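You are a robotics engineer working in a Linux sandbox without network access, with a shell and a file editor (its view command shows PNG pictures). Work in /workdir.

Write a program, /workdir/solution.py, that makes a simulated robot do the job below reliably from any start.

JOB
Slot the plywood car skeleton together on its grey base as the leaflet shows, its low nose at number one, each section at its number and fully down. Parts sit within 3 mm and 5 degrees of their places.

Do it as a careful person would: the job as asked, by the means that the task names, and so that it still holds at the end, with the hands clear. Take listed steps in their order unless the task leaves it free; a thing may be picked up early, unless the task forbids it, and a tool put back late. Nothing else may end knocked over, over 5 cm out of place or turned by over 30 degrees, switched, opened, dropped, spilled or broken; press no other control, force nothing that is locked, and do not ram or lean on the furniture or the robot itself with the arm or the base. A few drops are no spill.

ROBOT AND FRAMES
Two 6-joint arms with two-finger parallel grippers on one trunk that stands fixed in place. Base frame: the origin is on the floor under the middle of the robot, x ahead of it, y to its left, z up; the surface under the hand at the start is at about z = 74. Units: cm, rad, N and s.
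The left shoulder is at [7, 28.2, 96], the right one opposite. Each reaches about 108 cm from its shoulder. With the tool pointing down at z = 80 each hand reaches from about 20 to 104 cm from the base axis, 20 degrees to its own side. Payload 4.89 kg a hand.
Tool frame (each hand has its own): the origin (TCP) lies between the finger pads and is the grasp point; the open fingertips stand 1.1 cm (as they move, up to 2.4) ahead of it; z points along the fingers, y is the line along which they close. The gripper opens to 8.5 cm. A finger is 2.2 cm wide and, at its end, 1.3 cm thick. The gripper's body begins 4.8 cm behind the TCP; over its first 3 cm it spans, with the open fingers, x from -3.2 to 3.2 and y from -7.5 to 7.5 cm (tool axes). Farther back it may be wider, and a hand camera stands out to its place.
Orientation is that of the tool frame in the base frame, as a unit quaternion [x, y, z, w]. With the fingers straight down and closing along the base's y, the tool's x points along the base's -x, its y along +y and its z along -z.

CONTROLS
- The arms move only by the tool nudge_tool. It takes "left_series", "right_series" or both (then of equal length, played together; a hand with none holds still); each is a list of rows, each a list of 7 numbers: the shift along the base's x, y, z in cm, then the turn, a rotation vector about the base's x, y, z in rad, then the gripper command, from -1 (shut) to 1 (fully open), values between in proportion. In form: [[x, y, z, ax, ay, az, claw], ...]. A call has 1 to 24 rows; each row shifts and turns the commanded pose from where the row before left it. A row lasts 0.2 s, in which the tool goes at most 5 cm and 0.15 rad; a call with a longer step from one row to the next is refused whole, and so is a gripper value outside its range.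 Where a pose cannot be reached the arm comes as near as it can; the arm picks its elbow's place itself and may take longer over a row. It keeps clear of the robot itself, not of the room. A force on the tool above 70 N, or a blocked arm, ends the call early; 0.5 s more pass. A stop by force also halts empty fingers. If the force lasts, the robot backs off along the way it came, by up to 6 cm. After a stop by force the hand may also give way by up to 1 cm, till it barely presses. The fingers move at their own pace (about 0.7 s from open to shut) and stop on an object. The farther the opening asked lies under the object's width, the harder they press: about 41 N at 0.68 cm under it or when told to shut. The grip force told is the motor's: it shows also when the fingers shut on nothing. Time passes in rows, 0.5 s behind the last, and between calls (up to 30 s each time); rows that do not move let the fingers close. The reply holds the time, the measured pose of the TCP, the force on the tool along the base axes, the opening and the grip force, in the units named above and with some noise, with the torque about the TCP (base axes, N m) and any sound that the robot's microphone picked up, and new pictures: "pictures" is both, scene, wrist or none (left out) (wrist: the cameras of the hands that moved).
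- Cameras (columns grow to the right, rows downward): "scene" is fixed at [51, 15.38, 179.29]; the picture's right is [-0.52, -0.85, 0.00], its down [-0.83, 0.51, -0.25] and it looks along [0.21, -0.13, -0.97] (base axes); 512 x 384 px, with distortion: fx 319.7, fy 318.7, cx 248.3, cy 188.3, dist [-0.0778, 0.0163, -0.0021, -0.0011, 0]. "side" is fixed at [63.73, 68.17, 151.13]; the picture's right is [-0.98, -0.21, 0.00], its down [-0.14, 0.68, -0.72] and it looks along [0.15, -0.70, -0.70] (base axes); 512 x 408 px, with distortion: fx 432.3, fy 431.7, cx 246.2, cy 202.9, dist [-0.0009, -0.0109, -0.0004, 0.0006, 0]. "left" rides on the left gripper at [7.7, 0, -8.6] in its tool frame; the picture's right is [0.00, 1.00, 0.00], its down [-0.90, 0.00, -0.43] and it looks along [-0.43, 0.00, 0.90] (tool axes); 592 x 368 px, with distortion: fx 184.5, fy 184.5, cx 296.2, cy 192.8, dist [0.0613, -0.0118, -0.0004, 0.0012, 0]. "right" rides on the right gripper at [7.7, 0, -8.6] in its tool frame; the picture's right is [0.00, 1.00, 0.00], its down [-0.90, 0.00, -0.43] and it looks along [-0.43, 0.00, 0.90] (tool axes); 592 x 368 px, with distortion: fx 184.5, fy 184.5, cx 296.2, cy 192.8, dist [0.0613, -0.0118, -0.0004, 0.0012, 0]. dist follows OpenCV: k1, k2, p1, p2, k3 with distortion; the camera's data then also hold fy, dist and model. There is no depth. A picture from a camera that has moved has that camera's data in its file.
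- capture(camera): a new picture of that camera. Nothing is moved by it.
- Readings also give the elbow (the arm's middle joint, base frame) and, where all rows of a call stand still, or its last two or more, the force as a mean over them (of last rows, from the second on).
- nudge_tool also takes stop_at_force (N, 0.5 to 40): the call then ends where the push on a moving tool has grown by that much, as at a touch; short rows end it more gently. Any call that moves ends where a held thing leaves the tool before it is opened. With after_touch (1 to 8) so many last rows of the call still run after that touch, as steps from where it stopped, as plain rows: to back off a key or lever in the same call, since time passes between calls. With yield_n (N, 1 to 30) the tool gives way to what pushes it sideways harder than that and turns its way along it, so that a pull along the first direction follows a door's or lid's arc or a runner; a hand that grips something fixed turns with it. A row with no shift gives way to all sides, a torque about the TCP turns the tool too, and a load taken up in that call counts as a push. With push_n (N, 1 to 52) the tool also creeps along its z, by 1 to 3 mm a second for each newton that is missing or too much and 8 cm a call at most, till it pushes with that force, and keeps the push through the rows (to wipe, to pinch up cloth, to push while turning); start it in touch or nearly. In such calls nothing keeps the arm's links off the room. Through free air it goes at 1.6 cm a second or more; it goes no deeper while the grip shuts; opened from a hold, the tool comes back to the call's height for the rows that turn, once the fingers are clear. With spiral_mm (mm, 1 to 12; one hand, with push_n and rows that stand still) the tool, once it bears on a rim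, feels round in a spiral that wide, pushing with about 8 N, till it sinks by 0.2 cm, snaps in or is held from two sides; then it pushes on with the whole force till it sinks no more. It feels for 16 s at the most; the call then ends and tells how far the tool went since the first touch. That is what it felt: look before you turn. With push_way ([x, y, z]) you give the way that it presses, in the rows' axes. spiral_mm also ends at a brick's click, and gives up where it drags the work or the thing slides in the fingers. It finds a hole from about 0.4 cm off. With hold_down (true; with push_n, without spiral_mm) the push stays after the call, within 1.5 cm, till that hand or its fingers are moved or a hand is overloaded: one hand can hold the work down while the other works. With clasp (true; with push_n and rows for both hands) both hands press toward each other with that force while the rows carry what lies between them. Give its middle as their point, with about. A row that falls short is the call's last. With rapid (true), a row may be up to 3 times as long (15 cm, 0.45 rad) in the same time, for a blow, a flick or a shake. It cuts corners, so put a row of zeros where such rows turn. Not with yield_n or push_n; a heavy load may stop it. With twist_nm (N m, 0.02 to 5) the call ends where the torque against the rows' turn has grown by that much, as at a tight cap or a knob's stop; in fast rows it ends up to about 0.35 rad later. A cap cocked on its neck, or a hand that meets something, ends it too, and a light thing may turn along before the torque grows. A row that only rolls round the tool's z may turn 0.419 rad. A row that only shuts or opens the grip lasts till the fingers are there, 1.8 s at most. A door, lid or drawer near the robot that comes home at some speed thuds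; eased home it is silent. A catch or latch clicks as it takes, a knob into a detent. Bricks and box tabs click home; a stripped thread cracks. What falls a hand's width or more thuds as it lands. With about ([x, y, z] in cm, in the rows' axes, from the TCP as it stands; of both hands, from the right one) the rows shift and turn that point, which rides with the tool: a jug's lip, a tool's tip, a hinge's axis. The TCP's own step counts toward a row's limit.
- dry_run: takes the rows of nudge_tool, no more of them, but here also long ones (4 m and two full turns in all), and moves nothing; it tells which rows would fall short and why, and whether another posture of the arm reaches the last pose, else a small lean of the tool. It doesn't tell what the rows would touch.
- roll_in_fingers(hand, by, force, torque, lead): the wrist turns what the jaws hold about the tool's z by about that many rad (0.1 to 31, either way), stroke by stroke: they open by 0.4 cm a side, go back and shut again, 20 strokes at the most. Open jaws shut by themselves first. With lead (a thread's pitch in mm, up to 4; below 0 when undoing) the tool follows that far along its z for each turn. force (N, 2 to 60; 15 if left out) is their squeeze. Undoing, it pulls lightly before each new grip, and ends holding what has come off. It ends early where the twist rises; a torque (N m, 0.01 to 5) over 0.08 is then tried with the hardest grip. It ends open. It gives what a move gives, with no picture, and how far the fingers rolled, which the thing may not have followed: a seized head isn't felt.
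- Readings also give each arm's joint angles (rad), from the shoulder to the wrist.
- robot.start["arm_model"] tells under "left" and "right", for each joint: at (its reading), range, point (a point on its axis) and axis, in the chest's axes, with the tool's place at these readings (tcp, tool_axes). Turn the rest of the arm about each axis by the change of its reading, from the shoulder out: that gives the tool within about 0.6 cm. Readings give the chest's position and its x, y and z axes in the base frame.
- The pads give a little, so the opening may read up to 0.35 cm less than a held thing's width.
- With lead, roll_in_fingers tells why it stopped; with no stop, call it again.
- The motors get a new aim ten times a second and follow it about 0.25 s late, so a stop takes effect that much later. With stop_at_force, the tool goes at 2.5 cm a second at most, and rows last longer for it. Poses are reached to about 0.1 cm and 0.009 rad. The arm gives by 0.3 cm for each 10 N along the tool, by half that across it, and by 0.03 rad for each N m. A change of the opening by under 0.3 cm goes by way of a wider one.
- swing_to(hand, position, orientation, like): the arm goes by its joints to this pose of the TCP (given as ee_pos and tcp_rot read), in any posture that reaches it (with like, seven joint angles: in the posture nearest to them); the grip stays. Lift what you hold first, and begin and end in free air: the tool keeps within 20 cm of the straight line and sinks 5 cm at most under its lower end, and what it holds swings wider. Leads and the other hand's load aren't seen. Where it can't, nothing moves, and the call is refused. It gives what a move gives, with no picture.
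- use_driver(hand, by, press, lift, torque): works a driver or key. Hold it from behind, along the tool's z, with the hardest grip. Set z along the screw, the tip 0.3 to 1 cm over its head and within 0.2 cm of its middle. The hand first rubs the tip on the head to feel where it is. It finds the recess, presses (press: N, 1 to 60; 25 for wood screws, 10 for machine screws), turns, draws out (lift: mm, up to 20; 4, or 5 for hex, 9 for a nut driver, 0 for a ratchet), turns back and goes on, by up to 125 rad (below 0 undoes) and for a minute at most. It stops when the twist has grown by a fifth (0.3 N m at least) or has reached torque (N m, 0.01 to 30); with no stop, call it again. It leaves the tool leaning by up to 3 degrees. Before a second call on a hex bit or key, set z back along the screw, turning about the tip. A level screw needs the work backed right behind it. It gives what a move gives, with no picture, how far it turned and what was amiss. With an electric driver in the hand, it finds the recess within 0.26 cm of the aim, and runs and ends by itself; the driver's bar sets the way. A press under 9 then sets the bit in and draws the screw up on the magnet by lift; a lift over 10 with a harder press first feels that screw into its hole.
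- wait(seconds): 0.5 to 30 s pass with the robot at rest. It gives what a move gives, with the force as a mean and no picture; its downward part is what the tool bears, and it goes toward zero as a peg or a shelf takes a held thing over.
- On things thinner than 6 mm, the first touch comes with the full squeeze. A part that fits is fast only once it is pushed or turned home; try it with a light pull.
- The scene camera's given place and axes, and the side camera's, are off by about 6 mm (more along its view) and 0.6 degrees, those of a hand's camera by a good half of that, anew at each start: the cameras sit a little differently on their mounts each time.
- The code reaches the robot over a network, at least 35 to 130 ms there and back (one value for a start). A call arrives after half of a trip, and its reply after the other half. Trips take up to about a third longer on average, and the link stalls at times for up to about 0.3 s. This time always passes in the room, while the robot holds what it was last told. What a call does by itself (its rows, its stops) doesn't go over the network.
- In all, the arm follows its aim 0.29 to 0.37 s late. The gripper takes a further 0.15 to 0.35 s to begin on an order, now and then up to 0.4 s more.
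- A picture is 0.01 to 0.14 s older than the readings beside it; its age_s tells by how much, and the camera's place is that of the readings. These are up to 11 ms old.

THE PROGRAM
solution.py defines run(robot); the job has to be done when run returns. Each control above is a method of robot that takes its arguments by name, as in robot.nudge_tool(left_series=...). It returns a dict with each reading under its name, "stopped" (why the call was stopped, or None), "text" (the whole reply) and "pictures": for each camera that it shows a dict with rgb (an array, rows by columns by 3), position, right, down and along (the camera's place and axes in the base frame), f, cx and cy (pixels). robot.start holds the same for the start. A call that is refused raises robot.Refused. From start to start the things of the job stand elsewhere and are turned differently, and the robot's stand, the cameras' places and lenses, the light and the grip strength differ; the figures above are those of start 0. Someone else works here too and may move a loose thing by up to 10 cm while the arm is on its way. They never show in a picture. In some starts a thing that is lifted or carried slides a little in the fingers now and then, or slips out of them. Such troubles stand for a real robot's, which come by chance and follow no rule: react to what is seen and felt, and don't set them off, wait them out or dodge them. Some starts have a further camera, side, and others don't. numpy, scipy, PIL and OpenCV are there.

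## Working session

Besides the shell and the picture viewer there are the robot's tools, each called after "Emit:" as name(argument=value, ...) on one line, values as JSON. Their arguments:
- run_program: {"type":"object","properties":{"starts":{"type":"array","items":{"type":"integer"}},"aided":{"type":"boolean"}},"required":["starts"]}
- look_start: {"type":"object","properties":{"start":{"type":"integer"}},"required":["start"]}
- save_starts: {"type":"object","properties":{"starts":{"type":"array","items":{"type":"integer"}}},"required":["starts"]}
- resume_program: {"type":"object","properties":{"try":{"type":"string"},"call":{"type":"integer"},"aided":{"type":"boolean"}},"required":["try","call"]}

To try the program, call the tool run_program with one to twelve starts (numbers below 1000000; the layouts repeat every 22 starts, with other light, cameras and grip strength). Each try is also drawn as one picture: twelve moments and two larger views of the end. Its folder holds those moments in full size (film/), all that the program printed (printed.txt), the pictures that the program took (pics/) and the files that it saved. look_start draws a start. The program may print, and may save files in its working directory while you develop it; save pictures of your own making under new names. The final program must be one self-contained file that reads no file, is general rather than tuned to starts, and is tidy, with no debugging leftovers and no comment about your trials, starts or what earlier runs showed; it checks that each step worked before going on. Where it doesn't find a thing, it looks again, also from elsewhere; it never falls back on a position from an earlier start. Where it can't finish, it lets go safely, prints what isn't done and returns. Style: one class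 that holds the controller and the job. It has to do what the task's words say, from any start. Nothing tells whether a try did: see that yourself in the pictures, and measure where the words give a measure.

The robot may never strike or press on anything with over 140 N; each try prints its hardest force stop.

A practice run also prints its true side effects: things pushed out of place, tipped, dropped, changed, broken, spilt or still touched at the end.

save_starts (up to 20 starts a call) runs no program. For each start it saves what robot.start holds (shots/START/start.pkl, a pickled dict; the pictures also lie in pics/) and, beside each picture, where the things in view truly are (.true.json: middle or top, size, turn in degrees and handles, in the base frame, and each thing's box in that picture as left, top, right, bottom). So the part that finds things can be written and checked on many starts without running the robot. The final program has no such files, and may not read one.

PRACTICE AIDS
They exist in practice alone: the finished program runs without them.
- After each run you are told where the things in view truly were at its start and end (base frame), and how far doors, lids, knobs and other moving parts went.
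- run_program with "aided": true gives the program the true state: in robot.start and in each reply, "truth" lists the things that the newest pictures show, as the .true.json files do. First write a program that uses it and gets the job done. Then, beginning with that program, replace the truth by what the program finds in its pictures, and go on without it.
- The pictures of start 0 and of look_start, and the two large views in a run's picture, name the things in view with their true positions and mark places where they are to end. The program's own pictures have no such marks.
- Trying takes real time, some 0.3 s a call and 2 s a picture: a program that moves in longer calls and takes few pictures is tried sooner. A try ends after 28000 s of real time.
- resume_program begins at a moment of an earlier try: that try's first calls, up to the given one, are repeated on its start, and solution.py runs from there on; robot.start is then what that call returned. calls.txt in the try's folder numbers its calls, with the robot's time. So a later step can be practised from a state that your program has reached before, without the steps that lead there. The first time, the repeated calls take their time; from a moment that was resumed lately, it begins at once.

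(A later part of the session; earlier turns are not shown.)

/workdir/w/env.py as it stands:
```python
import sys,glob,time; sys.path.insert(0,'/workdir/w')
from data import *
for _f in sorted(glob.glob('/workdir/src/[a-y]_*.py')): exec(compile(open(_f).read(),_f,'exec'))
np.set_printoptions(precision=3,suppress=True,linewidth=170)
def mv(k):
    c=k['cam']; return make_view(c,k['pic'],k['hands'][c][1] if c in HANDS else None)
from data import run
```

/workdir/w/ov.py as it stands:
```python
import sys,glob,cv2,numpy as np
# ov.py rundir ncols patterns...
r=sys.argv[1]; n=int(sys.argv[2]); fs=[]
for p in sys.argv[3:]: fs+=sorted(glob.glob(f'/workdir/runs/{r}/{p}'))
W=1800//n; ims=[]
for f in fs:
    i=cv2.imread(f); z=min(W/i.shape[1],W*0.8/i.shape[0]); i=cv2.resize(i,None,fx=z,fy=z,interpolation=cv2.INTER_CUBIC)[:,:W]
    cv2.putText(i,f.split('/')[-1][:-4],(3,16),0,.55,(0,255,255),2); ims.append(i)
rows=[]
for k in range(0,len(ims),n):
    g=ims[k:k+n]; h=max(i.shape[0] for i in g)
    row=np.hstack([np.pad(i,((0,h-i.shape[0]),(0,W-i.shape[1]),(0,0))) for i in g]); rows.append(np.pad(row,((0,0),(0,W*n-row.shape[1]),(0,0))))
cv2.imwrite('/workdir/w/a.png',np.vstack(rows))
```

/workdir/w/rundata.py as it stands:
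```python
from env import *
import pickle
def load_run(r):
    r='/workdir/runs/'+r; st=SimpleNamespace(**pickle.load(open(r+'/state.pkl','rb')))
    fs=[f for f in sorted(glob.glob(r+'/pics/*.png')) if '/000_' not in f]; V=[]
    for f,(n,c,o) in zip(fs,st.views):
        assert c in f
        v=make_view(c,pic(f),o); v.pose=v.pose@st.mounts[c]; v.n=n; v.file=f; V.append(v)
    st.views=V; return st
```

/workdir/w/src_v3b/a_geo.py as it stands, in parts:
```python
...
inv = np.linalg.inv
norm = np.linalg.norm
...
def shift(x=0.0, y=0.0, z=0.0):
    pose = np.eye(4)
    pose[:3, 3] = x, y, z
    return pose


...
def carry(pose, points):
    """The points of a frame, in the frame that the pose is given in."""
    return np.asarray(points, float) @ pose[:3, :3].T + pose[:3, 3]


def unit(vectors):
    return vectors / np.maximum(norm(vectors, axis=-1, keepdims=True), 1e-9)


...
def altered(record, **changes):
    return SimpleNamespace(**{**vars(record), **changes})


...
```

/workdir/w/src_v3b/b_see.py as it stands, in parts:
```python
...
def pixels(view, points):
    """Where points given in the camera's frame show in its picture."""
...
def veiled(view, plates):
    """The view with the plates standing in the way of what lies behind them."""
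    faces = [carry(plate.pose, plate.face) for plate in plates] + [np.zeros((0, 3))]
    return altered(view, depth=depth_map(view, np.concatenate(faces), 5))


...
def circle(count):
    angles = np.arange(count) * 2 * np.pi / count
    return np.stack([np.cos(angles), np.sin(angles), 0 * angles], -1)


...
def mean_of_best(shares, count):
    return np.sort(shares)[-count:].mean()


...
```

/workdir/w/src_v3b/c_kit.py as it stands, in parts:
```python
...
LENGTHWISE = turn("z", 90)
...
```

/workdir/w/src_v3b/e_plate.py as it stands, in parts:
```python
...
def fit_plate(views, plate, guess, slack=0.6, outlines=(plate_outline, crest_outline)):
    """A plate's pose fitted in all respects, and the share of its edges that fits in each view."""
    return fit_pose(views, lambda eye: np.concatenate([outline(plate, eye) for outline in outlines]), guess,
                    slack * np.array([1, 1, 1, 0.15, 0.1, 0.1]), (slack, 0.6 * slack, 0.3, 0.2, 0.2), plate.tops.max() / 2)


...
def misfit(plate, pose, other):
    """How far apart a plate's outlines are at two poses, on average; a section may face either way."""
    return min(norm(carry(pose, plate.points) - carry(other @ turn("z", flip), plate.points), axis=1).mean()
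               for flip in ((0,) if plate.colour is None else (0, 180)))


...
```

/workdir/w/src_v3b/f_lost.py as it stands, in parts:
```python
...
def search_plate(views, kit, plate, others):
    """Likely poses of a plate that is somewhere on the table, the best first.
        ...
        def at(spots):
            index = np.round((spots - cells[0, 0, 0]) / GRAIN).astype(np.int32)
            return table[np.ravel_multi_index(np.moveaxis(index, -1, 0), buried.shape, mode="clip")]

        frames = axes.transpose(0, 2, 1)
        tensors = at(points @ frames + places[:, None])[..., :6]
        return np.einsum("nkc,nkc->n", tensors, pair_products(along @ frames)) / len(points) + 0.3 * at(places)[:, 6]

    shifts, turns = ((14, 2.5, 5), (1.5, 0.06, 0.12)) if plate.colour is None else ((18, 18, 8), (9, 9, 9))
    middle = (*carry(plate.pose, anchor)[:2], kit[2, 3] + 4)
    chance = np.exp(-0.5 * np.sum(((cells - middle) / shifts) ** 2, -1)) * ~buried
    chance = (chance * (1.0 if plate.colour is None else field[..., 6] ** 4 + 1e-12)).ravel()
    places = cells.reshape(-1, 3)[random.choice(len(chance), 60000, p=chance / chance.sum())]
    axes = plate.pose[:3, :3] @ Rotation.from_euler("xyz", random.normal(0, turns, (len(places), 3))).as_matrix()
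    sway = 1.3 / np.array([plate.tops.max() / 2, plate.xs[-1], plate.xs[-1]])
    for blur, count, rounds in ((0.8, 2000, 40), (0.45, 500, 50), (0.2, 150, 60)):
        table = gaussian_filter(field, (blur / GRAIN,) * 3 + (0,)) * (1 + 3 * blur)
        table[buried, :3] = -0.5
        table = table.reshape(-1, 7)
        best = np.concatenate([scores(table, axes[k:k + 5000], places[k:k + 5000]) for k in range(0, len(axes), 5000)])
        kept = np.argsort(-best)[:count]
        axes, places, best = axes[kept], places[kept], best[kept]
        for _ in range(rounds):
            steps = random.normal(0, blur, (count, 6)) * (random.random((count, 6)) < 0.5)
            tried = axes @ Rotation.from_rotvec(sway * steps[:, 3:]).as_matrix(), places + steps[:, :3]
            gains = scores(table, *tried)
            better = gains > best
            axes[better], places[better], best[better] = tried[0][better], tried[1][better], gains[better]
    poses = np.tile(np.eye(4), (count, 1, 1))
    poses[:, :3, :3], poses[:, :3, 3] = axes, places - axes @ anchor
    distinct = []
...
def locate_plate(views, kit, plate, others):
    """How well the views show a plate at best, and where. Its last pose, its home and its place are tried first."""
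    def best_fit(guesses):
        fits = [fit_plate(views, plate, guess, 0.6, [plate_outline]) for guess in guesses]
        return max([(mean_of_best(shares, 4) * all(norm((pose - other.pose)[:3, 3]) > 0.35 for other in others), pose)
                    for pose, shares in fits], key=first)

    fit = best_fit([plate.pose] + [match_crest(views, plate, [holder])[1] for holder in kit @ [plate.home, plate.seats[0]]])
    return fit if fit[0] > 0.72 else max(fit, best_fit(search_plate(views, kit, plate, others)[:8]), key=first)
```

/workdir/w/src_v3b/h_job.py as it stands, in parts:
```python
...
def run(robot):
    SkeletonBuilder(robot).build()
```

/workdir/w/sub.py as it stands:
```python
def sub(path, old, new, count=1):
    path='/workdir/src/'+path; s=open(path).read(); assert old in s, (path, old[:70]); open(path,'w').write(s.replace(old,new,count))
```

```bash
cd /workdir; awk '/^#278 /{f=1} f{print; n++} n>48{exit}' runs/019_start3/log.txt | grep -v "capture" | cut -c1-230; cd w; python3 ov.py 019_start3 3 'ov_28*' 'ov_29*'
```

```text
#278 t680 R n6 d[0.  0.  2.8] r0.000 g0.0 {'stop_at_force': 15} -> [ 5.98 15.49  9.46] F[0.2, -0.6, -1.3] T[0.15, -0.01, -0.01] o0.41 28.7N
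#279 t683 R n9 d[-7.98 -0.09 11.68] r0.489 g0.0  -> [-2.07 15.43 21.38] F[0.6, 0.7, -1.2] T[0.16, 0.01, 0.02] o0.41 27.9N
#280 t686 L n15 d[  2.62 -55.41  -5.46] r0.876 g8.5  -> [-17.87   7.    20.8 ] F[0.5, -1.2, -0.3] T[-0.01, -0.03, 0.01] o8.56 0.0N left hand out of reach, approached as far as the arm can: row 13 (row 13: the arm would meet the ot
   fit_facing the near side profile share [0.82] moved [ 0.49  0.   -1.07] [-0.   -4.33 -0.  ] misfit 1.22 at [-1.98  0.53 12.94] x[-0.0, 1.0, 0.08] y[-1.0, -0.0, -0.0] z[-0.0, -0.08, 1.0]
     base in that view [0.88] [0.01 0.02] 0.10
#282 t688 R n3 d[ 0.06  0.07 -0.3 ] r0.076 g0.0  -> [-2.06 15.47 21.35] F[-0.6, 0.0, -0.7] T[0.16, -0.01, -0.01] o0.41 28.3N
#283 t689 R n3 d[ 0.06  0.04 -0.29] r0.074 g0.0  -> [-2.05 15.51 21.33] F[0.2, 0.9, -0.8] T[0.1, -0.01, 0.0] o0.41 28.2N
#284 t691 R n3 d[ 0.05  0.   -0.27] r0.071 g0.0  -> [-2.05 15.51 21.33] F[0.0, 0.5, -0.3] T[0.14, 0.02, 0.02] o0.41 28.7N
#285 t692 R n1 d[ 0.   -0.55  0.81] r0.000 g0.0  -> [-1.98 15.05 22.13] F[-0.3, 0.2, -0.1] T[0.14, -0.02, -0.02] o0.41 28.2N
#286 t696 R n16 d[-0.07 -0.09 -7.89] r0.000 g0.0 {'stop_at_force': 5} -> [-2.15 14.68 14.27] F[-0.6, -0.2, -0.4] T[0.15, -0.01, 0.01] o0.41 28.7N
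#287 t697 R n6 d[ 0.1   0.28 -2.83] r0.000 g0.0 {'stop_at_force': 5} -> [-2.04 14.84 13.68] F[-0.4, 0.5, -1.5] T[0.11, 0.02, 0.03] o0.41 28.4N right hand out of reach, approached as far as the arm can: row 2 (row 2: the arm would 
!! place_plate RuntimeError('it met something on its way down')
== place_plate the near side profile
#288 t699 R n6 d[0.04 0.67 7.38] r0.071 g0.0  -> [-1.95 14.86 23.23] F[0.0, -0.1, -0.1] T[0.07, -0.08, 0.0] o0.41 28.9N right hand out of reach, approached as far as the arm can: row 5 (row 5: the arm would meet the other arm; sho
#289 t700 L n4 d[ 0.39 -6.99 -0.43] r0.113 g8.5  -> [-17.85   6.99  20.81] F[-0.1, -0.8, -0.1] T[0.0, 0.01, -0.03] o8.56 0.1N left hand out of reach, approached as far as the arm can: row 2 (row 2: the arm would meet the other arm
   fit_facing the near side profile share [0.87] moved [ 0.03 -0.   -0.05] [ 0.   -0.24 -0.  ] misfit 0.06 at [-1.9  -0.19 15.07] x[-0.0, 1.0, 0.06] y[-1.0, -0.0, -0.0] z[-0.0, -0.06, 1.0]
     base in that view [0.88] [0.02 0.01] 0.04
#291 t701 R n4 d[-0.05  0.66 -2.19] r0.061 g0.0  -> [-1.95 14.85 23.24] F[-0.6, -0.1, -0.9] T[0.11, -0.02, 0.02] o0.41 28.2N right hand out of reach, approached as far as the arm can: row 1 (row 1: the arm would meet the other arm
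#292 t702 R n4 d[-0.05  0.66 -2.19] r0.061 g0.0  -> [-1.95 14.85 23.24] F[0.2, 0.0, -0.5] T[0.13, 0.03, -0.01] o0.41 28.3N right hand out of reach, approached as far as the arm can: row 1 (row 1: the arm would meet the other arm; 
#293 t703 R n4 d[-0.05  0.66 -2.19] r0.061 g0.0  -> [-1.95 14.85 23.24] F[-0.3, 1.2, -0.8] T[0.13, -0.01, 0.0] o0.41 28.1N right hand out of reach, approached as far as the arm can: row 1 (row 1: the arm would meet the other arm; 
#294 t705 R n2 d[-0.1   0.19 -1.27] r0.000 g0.0  -> [-2.08 15.03 21.97] F[-0.2, 0.4, -1.2] T[0.09, 0.03, -0.01] o0.41 28.3N
#295 t708 R n16 d[ 0.03  0.01 -7.9 ] r0.000 g0.0 {'stop_at_force': 5} -> [-1.98 14.95 15.18] F[-0.5, -0.1, -0.2] T[0.14, 0.02, 0.01] o0.41 28.4N right hand out of reach, approached as far as the arm can: row 15 (row 15: the arm wo
#296 t710 R n8 d[-0.07  0.09 -3.91] r0.000 g0.0 {'stop_at_force': 5} -> [-1.98 14.95 15.19] F[-1.1, -0.3, -1.1] T[0.11, 0.02, 0.01] o0.41 28.6N right hand out of reach, approached as far as the arm can: row 1 (row 1: the arm would
!! place_plate RuntimeError('it met something on its way down')
== place_plate the near side profile
#297 t711 R n5 d[-0.02  0.56  5.86] r0.061 g0.0  -> [-1.93 14.72 23.06] F[0.8, 0.9, -1.7] T[0.13, -0.03, -0.02] o0.41 28.6N right hand out of reach, approached as far as the arm can: row 4 (row 4: the arm would meet the other arm;
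#298 t712 L n4 d[ 0.39 -6.99 -0.43] r0.113 g8.5  -> [-17.85   6.99  20.81] F[0.3, 0.7, -0.3] T[-0.01, 0.01, 0.01] o8.56 0.0N left hand out of reach, approached as far as the arm can: row 2 (row 2: the arm would meet the other arm;
   fit_facing the near side profile share [0.82] moved [ 0.03  0.   -0.02] [ 0.   -0.07 -0.  ] misfit 0.03 at [-1.89 -0.29 14.87] x[-0.0, 1.0, 0.06] y[-1.0, -0.0, -0.0] z[-0.0, -0.06, 1.0]
     base in that view [0.87] [0.02 0.01] 0.05
#300 t714 R n4 d[-0.06  0.77 -2.01] r0.062 g0.0  -> [-1.92 14.71 22.92] F[0.8, -0.1, 0.3] T[0.13, 0.01, -0.01] o0.41 28.3N right hand out of reach, approached as far as the arm can: row 1 (row 1: the arm would meet the other arm; 
#301 t715 R n4 d[-0.08  0.78 -1.87] r0.062 g0.0  -> [-1.91 14.72 22.94] F[-0.6, 0.2, -0.3] T[0.14, 0.01, 0.01] o0.41 28.4N right hand out of reach, approached as far as the arm can: row 1 (row 1: the arm would meet the other arm; 
#302 t716 R n4 d[-0.09  0.77 -1.89] r0.062 g0.0  -> [-1.91 14.72 22.94] F[0.4, 0.5, 0.2] T[0.12, -0.01, -0.01] o0.41 28.6N right hand out of reach, approached as far as the arm can: row 1 (row 1: the arm would meet the other arm; 
#303 t717 R n2 d[-0.14  0.29 -0.95] r0.000 g0.0  -> [-2.25 15.12 21.96] F[0.2, -0.6, -1.0] T[0.11, -0.01, 0.02] o0.41 28.4N
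#304 t721 R n16 d[ 0.2  -0.11 -7.87] r0.000 g0.0 {'stop_at_force': 5} -> [-2.17 14.99 15.42] F[-0.6, 0.5, -1.6] T[0.12, 0.01, -0.01] o0.41 28.4N right hand out of reach, approached as far as the arm can: row 14 (row 14: the arm wo
#305 t722 R n9 d[ 0.12  0.02 -4.13] r0.000 g0.0 {'stop_at_force': 5} -> [-2.15 15.01 14.97] F[0.3, 0.4, -0.3] T[0.16, -0.01, -0.01] o0.41 28.7N right hand out of reach, approached as far as the arm can: row 2 (row 2: the arm would
!! place_plate RuntimeError('it met something on its way down')
== put_back
#306 t725 L n13 d[-2.09 48.54  5.19] r0.760 g8.5  -> [-19.76  55.13  26.32] F[0.1, -0.4, 0.4] T[-0.03, -0.01, 0.01] o8.56 0.0N
#307 t728 R n9 d[8.21 0.62 5.19] r0.518 g0.0  -> [ 6.11 15.49 20.19] F[-1.6, -0.1, -1.0] T[0.14, 0.03, 0.01] o0.41 28.4N
#308 t729 R n1 d[-0.01  0.1  -0.  ] r0.000 g0.0  -> [ 6.09 15.61 20.15] F[0.4, -0.2, -1.0] T[0.12, 0.04, 0.02] o0.41 28.5N
#309 t731 R n6 d[ 0.01 -0.02 -2.76] r0.000 g0.0 {'stop_at_force': 5} -> [ 6.13 15.61 17.44] F[-0.1, 0.2, 0.2] T[0.16, 0.03, 0.01] o0.41 29.2N
#310 t735 R n17 d[-0.03 -0.02 -8.05] r0.000 g0.0 {'stop_at_force': 5} -> [ 6.06 15.59  9.47] F[-0.6, 0.1, -0.9] T[0.15, 0.02, -0.01] o0.41 28.0N
#311 t737 R n6 d[ 0.04  0.   -2.88] r0.000 g0.0 {'stop_at_force': 5} -> [ 5.98 15.63  6.51] F[0.4, -0.2, 0.2] T[-0.32, -0.03, 0.03] o0.45 29.3N
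#312 t739 R n1 d[0. 0. 0.] r0.000 g1.6  -> [ 6.08 15.62  6.49] F[1.89, 0.64, 0.91] T[0.03, 0.01, -0.02] o1.64 0.1N
#313 t740 R n2 d[-1.38 -0.01  2.44] r0.000 g1.6  -> [ 4.65 15.66  8.88] F[0.3, 0.6, -0.5] T[0.01, -0.03, 0.03] o1.68 0.1N
== find_plate the near side profile
```

View /workdir/w/a.png

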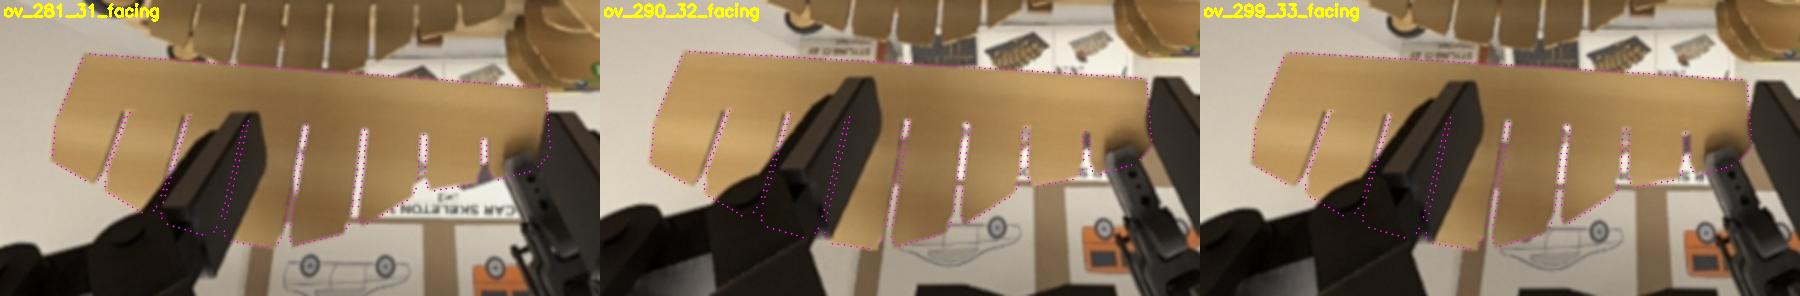

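```bash
cd /workdir/w; grep -n "DROP\|== find_plate\|locate_plate" ../runs/019_start1/log.txt | cut -c1-120; cat > t_b3.py <<'E'
from rundata import *
st=load_run('019_start1'); kit=st.kit
print([(v.n,v.camera) for v in st.views])
E
python3 t_b3.py; grep -n "DROP the near" -A3 ../runs/019_start1/log.txt | cut -c1-150;  grep -n "DROP the near" -A3 ../runs/019_start3/log.txt | cut -c1-150
```

```text
72:   DROP the far side profile 7 5 11
76:== find_plate the far side profile
105:   locate_plate 0.82 [ 6.   -0.24  0.08] x[0.0, 1.0, -0.0] y[-0.92, 0.0, -0.38] z[-0.38, 0.0, 0.92] (6s)
179:   DROP the near side profile 8 5 15
183:== find_plate the near side profile
216:   locate_plate 0.61 [22.82 14.54  3.84] x[0.4, 0.88, -0.25] y[0.48, 0.03, 0.88] z[0.78, -0.47, -0.41] (5s)
245:   locate_plate 0.84 [33.5   8.11 -1.73] x[-0.07, 1.0, 0.0] y[-0.46, -0.03, -0.89] z[-0.88, -0.06, 0.47] (7s)
292:== find_plate the near side profile
327:   locate_plate 0.56 [33.11 12.01 -1.76] x[-0.06, 1.0, -0.01] y[-0.81, -0.05, -0.58] z[-0.58, -0.03, 0.81] (5s)
357:   locate_plate 0.84 [ 8.99 -0.67  0.13] x[0.0, 1.0, -0.0] y[-0.91, 0.0, -0.42] z[-0.42, 0.0, 0.91] (7s)
[(3, 'scene'), (5, 'left'), (7, 'left'), (9, 'left'), (11, 'left'), (13, 'left'), (15, 'left'), (17, 'left'), (20, 'right'), (22, 'right'), (24, 'right'), (26, 'right'), (28, 'right'), (30, 'right'), (32, 'right'), (34, 'right'), (36, 'right'), (38, 'right'), (46, 'right'), (48, 'right'), (50, 'right'), (52, 'right'), (55, 'left'), (57, 'left'), (59, 'left'), (61, 'left'), (63, 'left'), (66, 'right'), (68, 'right'), (70, 'right'), (72, 'right'), (74, 'right'), (76, 'right'), (84, 'left'), (87, 'left'), (99, 'left'), (100, 'right'), (103, 'right'), (111, 'right'), (113, 'right'), (115, 'right'), (117, 'right'), (120, 'left'), (122, 'left'),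 (124, 'left'), (126, 'left'), (129, 'right'), (131, 'right'), (134, 'right'), (136, 'right'), (138, 'right'), (140, 'right'), (142, 'right'), (144, 'right'), (147, 'left'), (149, 'left'), (151, 'left'), (163, 'left'), (165, 'left'), (167, 'left'), (169, 'left'), (172, 'right'), (174, 'right'), (176, 'right'), (179, 'left'), (181, 'left'), (184, 'left'), (186, 'left'), (188, 'left'), (190, 'left'), (193, 'right'), (195, 'right'), (197, 'right'), (199, 'right'), (201, 'right'), (203, 'right'), (211, 'right'), (214, 'right'), (224, 'left'), (225, 'right'), (229, 'scene')]
179:   DROP the near side profile 8 5 15
180-#108 t210 R n13 d[-22.54  -0.28  12.08] r0.005 g1.0  -> [-2.14 -8.8  23.89] F[0.0, 0.0, 0.1] T[0.0, 0.03, 0.0] o0.98 0.0N
181-#109 t213 R n6 d[0. 0. 0.] r0.000 g0.0  -> [-2.13 -8.79 23.92] F[-0.07, 0.03, 0.13] T[0.04, -0.02, 0.0] o0.0 27.4N
182-!! place_plate RuntimeError('it slipped out of the fingers')
2987:   DROP the near side profile 8 5 15
2988-#125 t261 R n13 d[-22.62   0.07  12.29] r0.005 g1.0  -> [-2.17 -3.14 25.1 ] F[0.4, 0.4, 0.1] T[-0.01, -0.03, 0.02] o1.0 0.1N heard: thud
2989-#126 t264 R n6 d[0. 0. 0.] r0.000 g0.0  -> [-2.16 -3.13 25.09] F[-0.14, -0.05, 0.03] T[0.01, 0.0, -0.01] o0.02 26.3N
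2990-!! place_plate RuntimeError('it slipped out of the fingers')
```

```bash
cd /workdir/w; cat > t_b3.py <<'E'
from rundata import *
st=load_run('019_start1'); kit=st.kit; P=st.plates[1]
def mk(p,x,y):
    x,y=unit(np.array(x,float)),unit(np.array(y,float)); T=shift(*p); z=np.cross(x,y); T[:3,:3]=Rotation.from_matrix(np.c_[x,y,z]).as_matrix(); return kit@T
false=mk((33.5,8.11,-1.73),(-0.07,1,0),(-0.46,-0.03,-0.89)); true=mk((8.99,-0.67,0.13),(0,1,0),(-0.91,0,-0.42))
V=[v for v in st.views if 111<=v.n<=131]
others=[altered(st.plates[0],pose=kit@st.plates[0].seats[0])]+st.plates[2:]
VS=[veiled(v,others) for v in V]
for nm,g in (('false',false),('true',true)):
    p,s=fit_plate(VS,P,g,0.6,[plate_outline]); print(nm,s,(inv(kit)@p)[:3,3])
ims=[]
for v in V:
    im=v.image.astype(np.uint8).copy()
    for g,c in ((false,(255,0,0)),(true,(0,255,0))):
        for q in pixels(v,carry(inv(v.pose)@g,P.points)): cv2.circle(im,tuple(int(round(x)) for x in q),1,c,-1)
    ims.append(im)
while len(ims)%3: ims.append(0*ims[0])
cv2.imwrite('a.png',np.vstack([np.hstack(ims[k:k+3]) for k in range(0,len(ims),3)])[:,:,::-1])
E
python3 t_b3.py
```

```text
false [0.247 0.4   0.929 0.26  0.062 0.829 0.    0.857 0.77  0.   ] [33.515  8.117 -1.73 ]
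true [0.601 0.    0.203 0.544 0.531 0.229 0.837 0.467 0.353 0.842] [ 8.996 -0.687  0.126]
```

View /workdir/w/a.png

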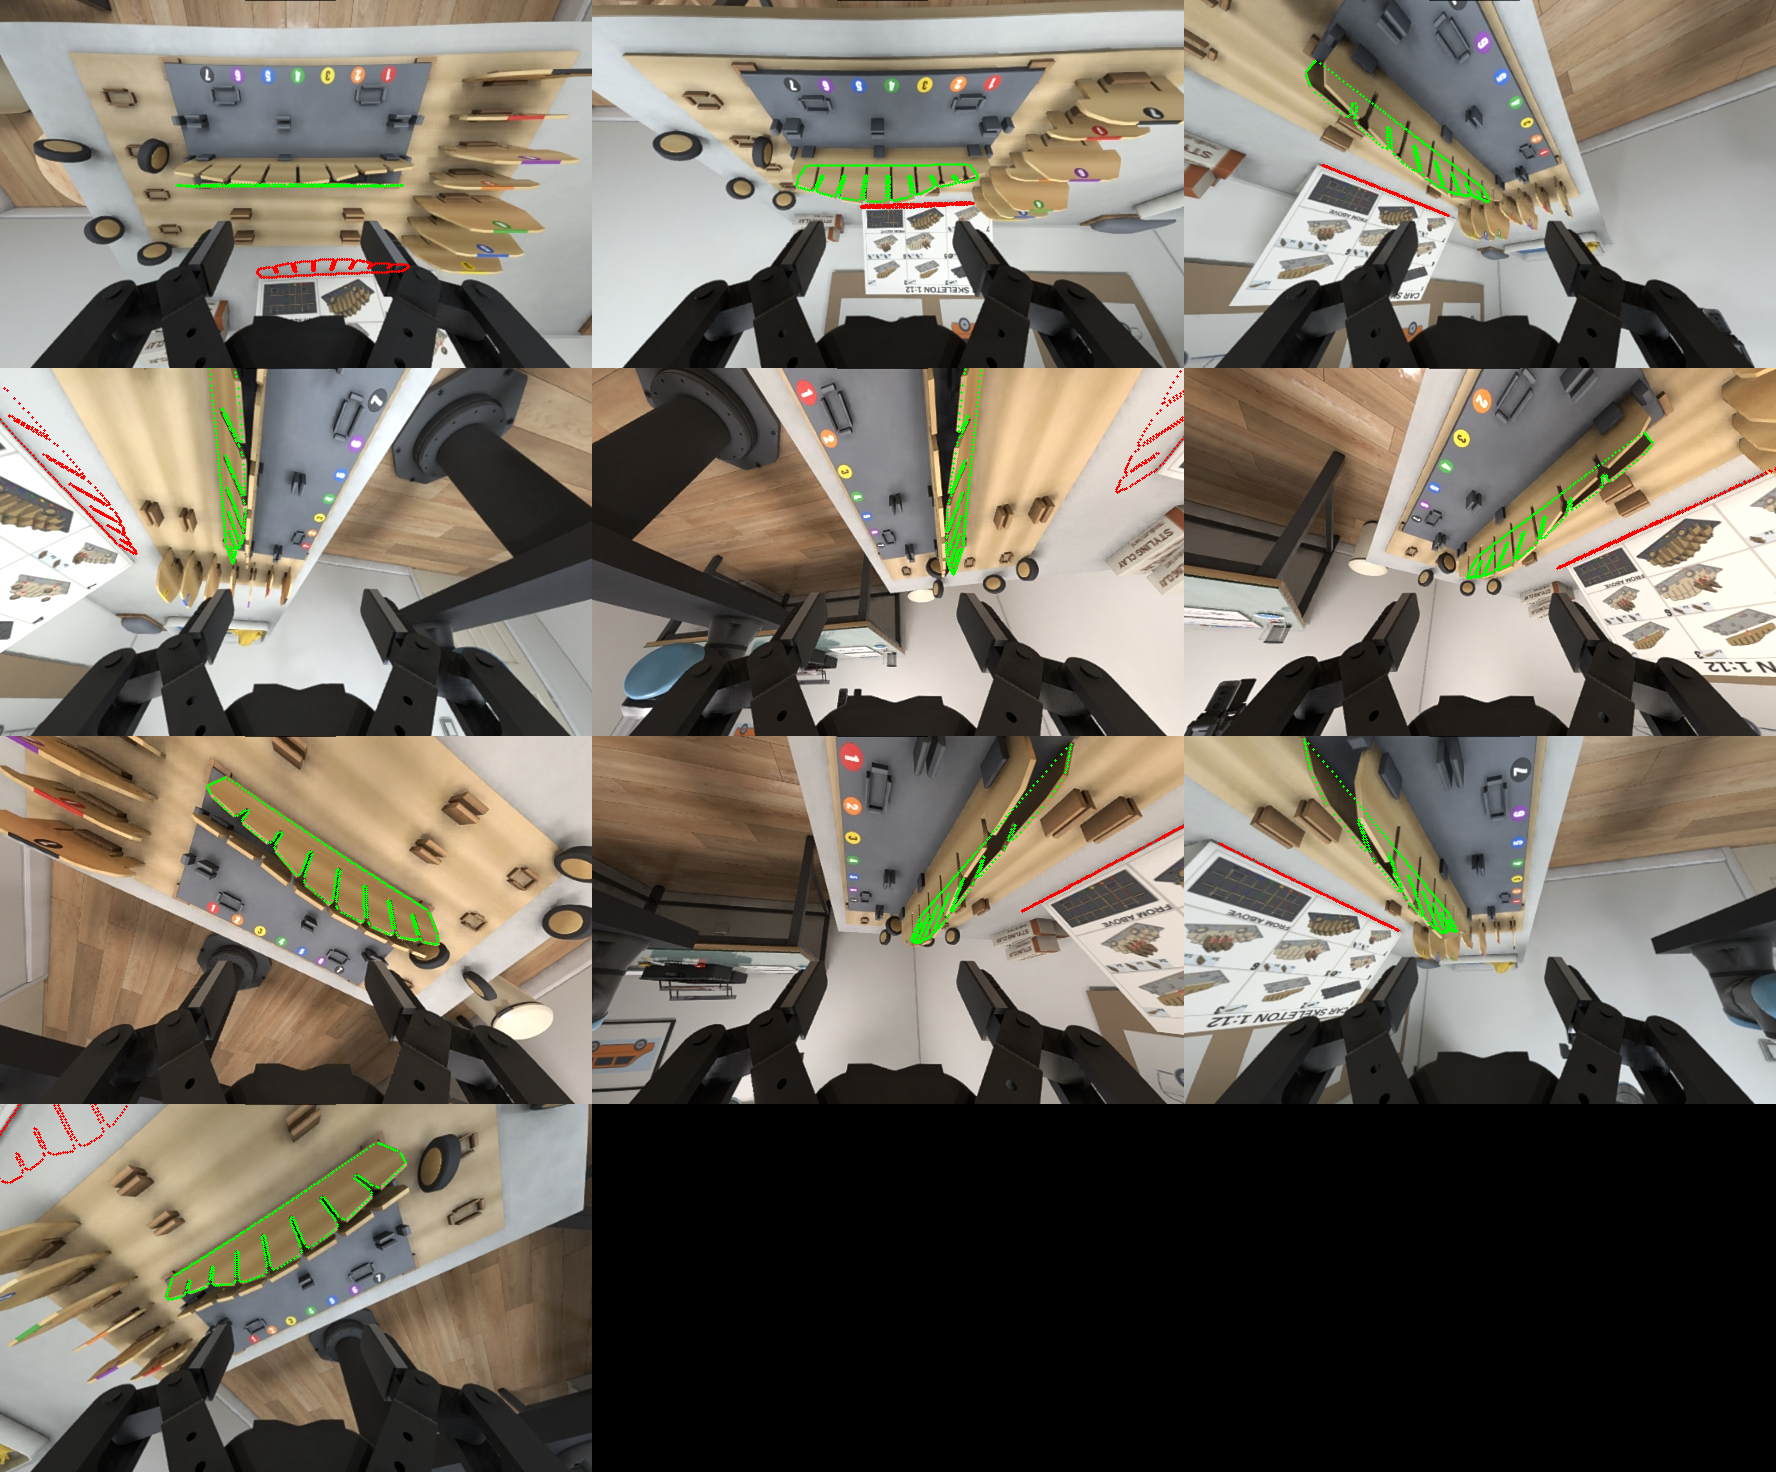

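```bash
cd /workdir/w; cat drops.py; grep -l "locate_plate\|search_plate" *.py; nproc; free -g | head -2; ls ../runs/014_start*/drops.pkl; cat $(ls -t $(grep -l "locate_plate" t_*.py) | head -1)
```

```text
from env import *
import pickle
def load(pat='014_start*'):
    out=[]
    for f in sorted(glob.glob(f'/workdir/runs/{pat}/drops.pkl')):
        for i,d in enumerate(pickle.load(open(f,'rb'))):
            d=SimpleNamespace(**d); d.id=f.split('/')[-2][9:]+'.'+str(i)
            for v in d.views: v.image=v.image.astype(np.float32); v.free=v.free.astype(np.float32)
            out.append(d)
    return out
if __name__=='__main__':
    D=load(); ims=[]
    for d in D:
        v=d.views[-1]; im=np.ascontiguousarray(v.image[::-1,::-1][40:330,96:496]).astype(np.uint8)
        cv2.putText(im,f'{d.id} {d.tag[:13]} {d.k[0]}/{d.k[1]}/{d.k[2]}',(3,280),0,.55,(255,255,0),2); ims.append(im)
    print(len(D))
    save('a.png',sheet([i for i,d in zip(ims,D) if 'prof' in d.tag],4)); save('b.png',sheet([cv2.resize(i,None,fx=.8,fy=.8,interpolation=cv2.INTER_AREA) for i,d in zip(ims,D) if 'prof' not in d.tag],6))
sol_018.py
t_lost2.py
t_lost3.py
2
               total        used        free      shared  buff/cache   available
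Mem:               3           0           3           0           0           3
../runs/014_start15/drops.pkl
../runs/014_start16/drops.pkl
../runs/014_start17/drops.pkl
../runs/014_start18/drops.pkl
../runs/014_start19/drops.pkl
../runs/014_start23/drops.pkl
../runs/014_start24/drops.pkl
../runs/014_start25/drops.pkl
../runs/014_start26/drops.pkl
../runs/014_start27/drops.pkl
../runs/014_start28/drops.pkl
from t_lost import *
D=[d for d in load() if d.tag!='wheel']
sel=sys.argv[1]; last=None; res={}
for d in D:
    run_=d.id.split('.')[0]
    if sel!='all' and run_ not in sel.split(','): continue
    refresh(d)
    if run_!=last: found={}
    last=run_
    for p in d.plates:
        if p.name in found: p.pose,p.resting=found[p.name],True
    T=truth_of(d); T=[t for t in T if ('side' in t['name'])==(d.plate.colour is None) and abs(sorted(t['size'])[1]-d.plate.tops.max())<0.25]
    known=[p for p in d.plates if p.resting]
    t=time.time()
    views=[veiled(v,known) for v in d.views[1:]]
    kit,sure=fit_base(views,d.kit); db=inv(d.kit)@kit
    prof=d.plate.colour is None
    d.plate.pose=d.kit@shift(d.place[0],0 if prof else d.place[1],14)@LENGTHWISE
    g=d.kit@d.plate.seats[0]; cp,cs=fit_plate(views,d.plate,g)
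    pose=locate_plate(views,d.kit,d.plate,known)
    s=f'{d.id} {d.tag[:12]} {time.time()-t:.0f}s check {np.sort(cs)[-2:].mean():.2f} {misfit(d.plate,cp,g):.2f}'
    if pose is None: print(s,'NONE',[carry(inv(d.kit),t['centre']).round(0).tolist() for t in T],flush=True); continue
    mid=carry(pose,(0,0,d.plate.tops.max()/2)); err=min([norm(mid-t['centre']) for t in T]+[99])
    print(s,'err %.2f'%err,'at',carry(inv(d.kit),mid).round(0),'normal z %.2f up %.2f'%(abs(pose[2,1]),pose[2,2]),'%.2f'%np.sort(fit_plate(views,d.plate,pose,0.3,[plate_outline])[1])[-4:].mean(),flush=True)
    found[d.tag]=pose; res[d.id]=(pose,dict(found))
pickle.dump(res,open(sys.argv[2],'wb'))
```

```bash
cd /workdir/w; cat > lostset.py <<'E'
from rundata import *
import re
def mk(kit,p,x,y):
    x,y=unit(np.array(x,float)),unit(np.array(y,float)); T=shift(*p); T[:3,:3]=Rotation.from_matrix(np.c_[x,y,np.cross(x,y)]).as_matrix(); return kit@T
def vec(s): return [float(x) for x in s.replace(',',' ').split()]
def cases(run):
    st=load_run(run); L=open(f'/workdir/runs/{run}/log.txt').read().split('\n'); out=[]
    for i,l in enumerate(L):
        if 'DROP' not in l: continue
        far='far' in l; hx=vec(re.search(r'-> \[(.*?)\]',L[i+2]).group(1))[0]
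        j=next(k for k in range(i,len(L)) if L[k].startswith('== find_plate'))
        e=next(k for k in range(j+1,len(L)) if L[k].startswith('== '))
        ns=[int(x.split()[0][1:]) for x in L[j:e] if 'capture' in x]
        P=altered(st.plates[0 if far else 1],pose=st.kit@shift(hx,0,14)@LENGTHWISE)
        o=st.plates[1 if far else 0]
        others=[altered(o,pose=st.kit@(o.home if far else o.seats[0]))]+[altered(p,pose=st.kit@p.home) for p in st.plates[2:]]
        res=[x for x in L[j:e] if 'locate_plate' in x]
        out.append(SimpleNamespace(id=run[4:]+('f' if far else 'n'),kit=st.kit,arms=st.arms,plate=P,others=others,views=[v for v in st.views if v.n in ns],res=res))
    return out
E
cat > t_c1.py <<'E'
from lostset import *
for s in range(12):
    for c in cases(f'019_start{s}'): print(c.id,len(c.views),*[r[16:85] for r in c.res],sep=' | ')
E
python3 t_c1.py
```

```text
start0f | 6 | 0.83 [5.97 0.29 0.12] x[0.0, 1.0, -0.0] y[-0.92, 0.0, -0.38] z[-0.38,
start0n | 10 | 0.48 [20.46  5.03  4.37] x[0.46, 0.87, -0.15] y[0.52, -0.13, 0.85] z[ | 0.76 [7.9  0.06 0.7 ] x[0.0, 1.0, -0.0] y[-0.94, 0.0, -0.33] z[-0.33,
start1f | 6 | 0.82 [ 6.   -0.24  0.08] x[0.0, 1.0, -0.0] y[-0.92, 0.0, -0.38] z[-0.
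start1n | 10 | 0.61 [22.82 14.54  3.84] x[0.4, 0.88, -0.25] y[0.48, 0.03, 0.88] z[0. | 0.84 [33.5   8.11 -1.73] x[-0.07, 1.0, 0.0] y[-0.46, -0.03, -0.89] z[
start2f | 6 | 0.77 [13.41  0.02 -1.11] x[-0.0, 1.0, 0.0] y[-0.41, 0.0, -0.91] z[-0.
start3f | 6 | 0.81 [ 3.89 -0.03  2.82] x[0.01, 1.0, -0.0] y[0.0, -0.0, -1.0] z[-1.0
start3n | 10 | 0.47 [23.39  4.67 -0.45] x[0.01, 1.0, -0.01] y[-0.77, 0.0, -0.64] z[- | 0.73 [33.78  6.66 -1.58] x[0.04, 1.0, -0.04] y[-0.47, -0.02, -0.88] z
start4f | 6 | 0.77 [13.58  0.11 -1.14] x[0.02, 1.0, 0.0] y[-0.41, 0.01, -0.91] z[-0
start5f | 6 | 0.84 [15.08  0.35  1.12] x[0.0, 1.0, -0.0] y[-0.87, 0.0, 0.49] z[0.49
start6f | 6 | 0.80 [13.5   0.37 -1.12] x[0.01, 1.0, -0.0] y[-0.41, 0.0, -0.91] z[-0
start7f | 6 | 0.88 [4.18 0.42 3.03] x[0.02, 1.0, -0.01] y[0.35, 0.0, 0.94] z[0.94, 
start7n | 6 | 0.78 [20.57  0.23 -1.24] x[0.0, 1.0, -0.0] y[-1.0, 0.0, 0.01] z[0.01,
start8f | 6 | 0.79 [ 5.99 -0.06  0.13] x[0.0, 1.0, -0.0] y[-0.92, 0.0, -0.38] z[-0.
start8n | 6 | 0.74 [10.65  0.22 -1.1 ] x[0.0, 1.0, -0.0] y[-0.83, 0.0, -0.56] z[-0.
start9f | 6 | 0.77 [13.44  0.1  -1.08] x[0.0, 1.0, -0.0] y[-0.41, 0.0, -0.91] z[-0.
start10f | 6 | 0.76 [15.09  0.56  1.11] x[0.0, 1.0, -0.0] y[-0.89, 0.01, 0.45] z[0.4
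start10n | 10 | 0.63 [7.44 0.22 0.44] x[-0.01, 1.0, -0.01] y[-1.0, -0.01, -0.03] z[-0 | 0.74 [7.4  0.26 0.68] x[-0.01, 1.0, -0.0] y[-1.0, -0.01, -0.0] z[-0.0
start11f | 6 | 0.80 [13.04 -0.16 -1.12] x[0.0, 1.0, 0.0] y[-0.43, 0.0, -0.9] z[-0.9,
```

```bash
cd /workdir/w; cat t_lost.py | head -40; python3 - <<'E'
from sub import sub
sub('f_lost.py','''        kept = np.argsort(-best)[:count]
        axes, places, best = axes[kept], places[kept], best[kept]
''','''        ranked = np.argsort(-best)
        kinds = np.round(np.c_[places, 3 * axes[:, :, 2]][ranked] / blur)
        kept = ranked[np.resize(np.sort(np.unique(kinds, axis=0, return_index=True)[1]), count)]
        axes, places, best = axes[kept], places[kept], best[kept]
''')
sub('f_lost.py','''    def best_fit(guesses):
        fits = [fit_plate(views, plate, guess, 0.6, [plate_outline]) for guess in guesses]
        return max([(mean_of_best(shares, 4) * all(norm((pose - other.pose)[:3, 3]) > 0.35 for other in others), pose)
                    for pose, shares in fits], key=first)
''','''    def score(pose, shares):
        facing = np.abs(unit(carry(inv(pose), [view.pose[:3, 3] for view in views]))[:, 1])
        return mean_of_best(shares * (facing > 0.12), 4) * all(norm((pose - other.pose)[:3, 3]) > 0.35 for other in others)

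    def best_fit(guesses):
        fits = [fit_plate(views, plate, guess, 0.6, [plate_outline]) for guess in guesses]
        return max([(score(*fit), fit[0]) for fit in fits], key=first)
''')
sub('f_lost.py','others)[:8])','others)[:16])')
E
cat > t_c2.py <<'E'
from lostset import *
for s in sys.argv[1].split(','):
    for c in cases(f'019_start{s}'):
        if len(sys.argv)>2 and c.id[-1]!=sys.argv[2]: continue
        V=[veiled(v,c.others) for v in c.views]
        for n in sorted({6,len(V)}):
            t=time.time(); sc,p=locate_plate(V[:n],c.kit,c.plate,c.others); q=inv(c.kit)@p
            print(c.id,n,'%.2f'%sc,q[:3,3].round(1),q[:3,2].round(2),'%.0fs'%(time.time()-t),flush=True)
E
python3 t_c2.py 0,1,3 n & python3 t_c2.py 8,10,7 n; wait
```

```text
from drops import *
def refresh(d):
    P=[make_profile(d.plates[0].name,1),make_profile(d.plates[1].name,-1)]+[make_section(n) for n in range(1,8)]
    for k,(p,q) in enumerate(zip(P,d.plates)):
        p.pose,p.placed,p.resting=q.pose,q.placed,q.pose is not None
        p.home=shift(PROFILE_HOLDERS[k],0,BOARD)@LENGTHWISE if k<2 else shift(*SECTION_HOLDERS[[7,1,6,2,4,5,3].index(k-1)],BOARD)@LENGTHWISE
    d.plates=P
    for v in d.views: v.depth=np.full(v.free.shape,FAR,np.float32)
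    d.plate=([p for p in P if p.name==d.tag]+[None])[0]
def truth_of(d):
    T=[t for t in d.truth if t['name'].startswith('plywood')]
    known=[carry(p.pose,(0,0,p.tops.max()/2)) for p in d.plates if p.resting]
    return [t for t in T if all(norm(np.array(t['centre'])-k)>0.8 for k in known)]
start0n 6 0.29 [ 6.9 -2.8  9.2] [ 0.47  0.09 -0.88] 6s
start8n 6 0.64 [10.7  0.2 -1.1] [-0.56  0.    0.83] 6s
start10n 6 0.64 [8.  0.3 0.6] [-0.08 -0.    1.  ] 5s
start0n 10 0.67 [7.9 0.  0.7] [-0.33  0.    0.94] 8s
start1n 6 0.25 [20.3  4.1 -1.2] [ 0.02 -0.01  1.  ] 6s
start10n 10 0.73 [7.4 0.3 0.7] [-0.  0.  1.] 7s
start7n 6 0.78 [20.6  0.2 -1.2] [0.01 0.   1.  ] 0s
start1n 10 0.29 [20.4  4.  -1.3] [ 0.01 -0.02  1.  ] 8s
start3n 6 0.28 [31.4  9.2  1.2] [ 0.8  -0.57 -0.19] 6s
start3n 10 0.66 [9.2 0.1 0.1] [-0.43  0.01  0.9 ] 8s
```

```bash
cd /workdir/w; python3 - <<'E'
from sub import sub
sub('f_lost.py','''((14, 2.5, 5), (1.5, 0.06, 0.12)) if plate.colour is None else ((18, 18, 8), (9, 9, 9))''','''((25, 1.5, 8), (1.2, 0.025, 0.04)) if plate.colour is None else ((35, 35, 15), (9, 9, 9))''')
sub('f_lost.py','''np.exp(-0.5 * np.sum(((cells - middle) / shifts) ** 2, -1)) * ~buried''','''~buried / np.prod(1 + ((cells - middle) / shifts) ** 2, -1) ** 2''')
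sub('f_lost.py','''random.normal(0, turns, (len(places), 3))''','''turns * random.standard_t(2, places.shape)''')
E
python3 t_c2.py 0,1,3 n & python3 t_c2.py 8,10,7 n; wait
cat > t_c3.py <<'E'
from lostset import *
c=cases('019_start1')[1]; V=[veiled(v,c.others) for v in c.views]
true=mk(c.kit,(8.99,-0.67,0.13),(0,1,0),(-0.91,0,-0.42))
R=search_plate(V,c.kit,c.plate,c.others); print(len(R))
for i,p in enumerate(R[:25]): q=inv(c.kit)@p; print(i,q[:3,3].round(1),q[:3,2].round(2),'%.1f'%misfit(c.plate,p,true))
E
python3 t_c3.py
```

```text
start0n 6 0.31 [7.  0.1 8.7] [ 0.47  0.13 -0.87] 6s
start8n 6 0.64 [10.7  0.2 -1.1] [-0.56  0.    0.83] 6s
start10n 6 0.62 [7.4 0.2 0.4] [-0.03  0.01  1.  ] 6s
start0n 10 0.67 [7.9 0.  0.7] [-0.33  0.    0.94] 8s
start10n 10 0.73 [7.4 0.3 0.7] [-0.  0.  1.] 7s
start1n 6 0.25 [20.3  4.1 -1.2] [ 0.02 -0.01  1.  ] 6s
start7n 6 0.78 [20.6  0.2 -1.2] [0.01 0.   1.  ] 0s
start1n 10 0.29 [20.4  4.  -1.3] [ 0.01 -0.02  1.  ] 8s
start3n 6 0.26 [23.9  1.9 -1. ] [-0.82  0.08  0.57] 6s
start3n 10 0.65 [9.2 0.1 0.1] [-0.43  0.01  0.9 ] 7s
79
0 [24.7  8.9  3.1] [ 0.84 -0.31 -0.44] 24.8
1 [24.9  9.4  2.5] [ 0.87 -0.29 -0.39] 25.3
2 [34.2  7.  -1.8] [-0.9  -0.01  0.44] 24.3
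3 [33.   8.5 -1.4] [-0.89 -0.07  0.45] 23.6
4 [34.1  7.2 -1.9] [-0.89 -0.1   0.45] 24.3
5 [24.7  6.3  3.2] [ 0.86 -0.23 -0.46] 24.3
6 [23.9  8.   3.3] [ 0.88 -0.18 -0.44] 24.1
7 [23.3  6.5  3.8] [ 0.8  -0.43 -0.42] 22.4
8 [35.   6.4 -1.9] [-0.91 -0.02  0.42] 24.9
9 [24.9  4.9  3. ] [ 0.86 -0.24 -0.45] 24.2
10 [34.9  8.6 -1.9] [-0.9  -0.15  0.41] 25.4
11 [24.6  5.9  3.2] [ 0.87 -0.15 -0.47] 24.2
12 [35.1  7.1 -1.9] [-0.9  -0.13  0.42] 25.2
13 [23.5  4.9  3.8] [ 0.8  -0.43 -0.42] 22.1
14 [33.7  5.  -1.7] [-0.89  0.02  0.46] 23.3
15 [23.3  5.2  3.8] [ 0.86 -0.27 -0.43] 22.5
16 [31.5  8.3 -0.5] [-0.89  0.14  0.44] 22.4
17 [24.3  4.6  3.2] [ 0.88 -0.16 -0.44] 23.7
18 [21.3  9.7  4.6] [ 0.84 -0.35 -0.42] 21.8
19 [24.5  0.6 -1.4] [-0.83  0.01  0.56] 13.9
20 [23.9  5.3  3.4] [ 0.88 -0.13 -0.45] 23.5
21 [25.3  5.1  2.7] [ 0.89 -0.13 -0.43] 24.9
22 [23.5  4.6  3.8] [ 0.84 -0.31 -0.44] 22.4
23 [ 9.5 -0.6 -0.2] [-0.45 -0.01  0.9 ] 0.5
24 [24.2  1.9 -1.2] [-0.83 -0.    0.55] 13.7
```

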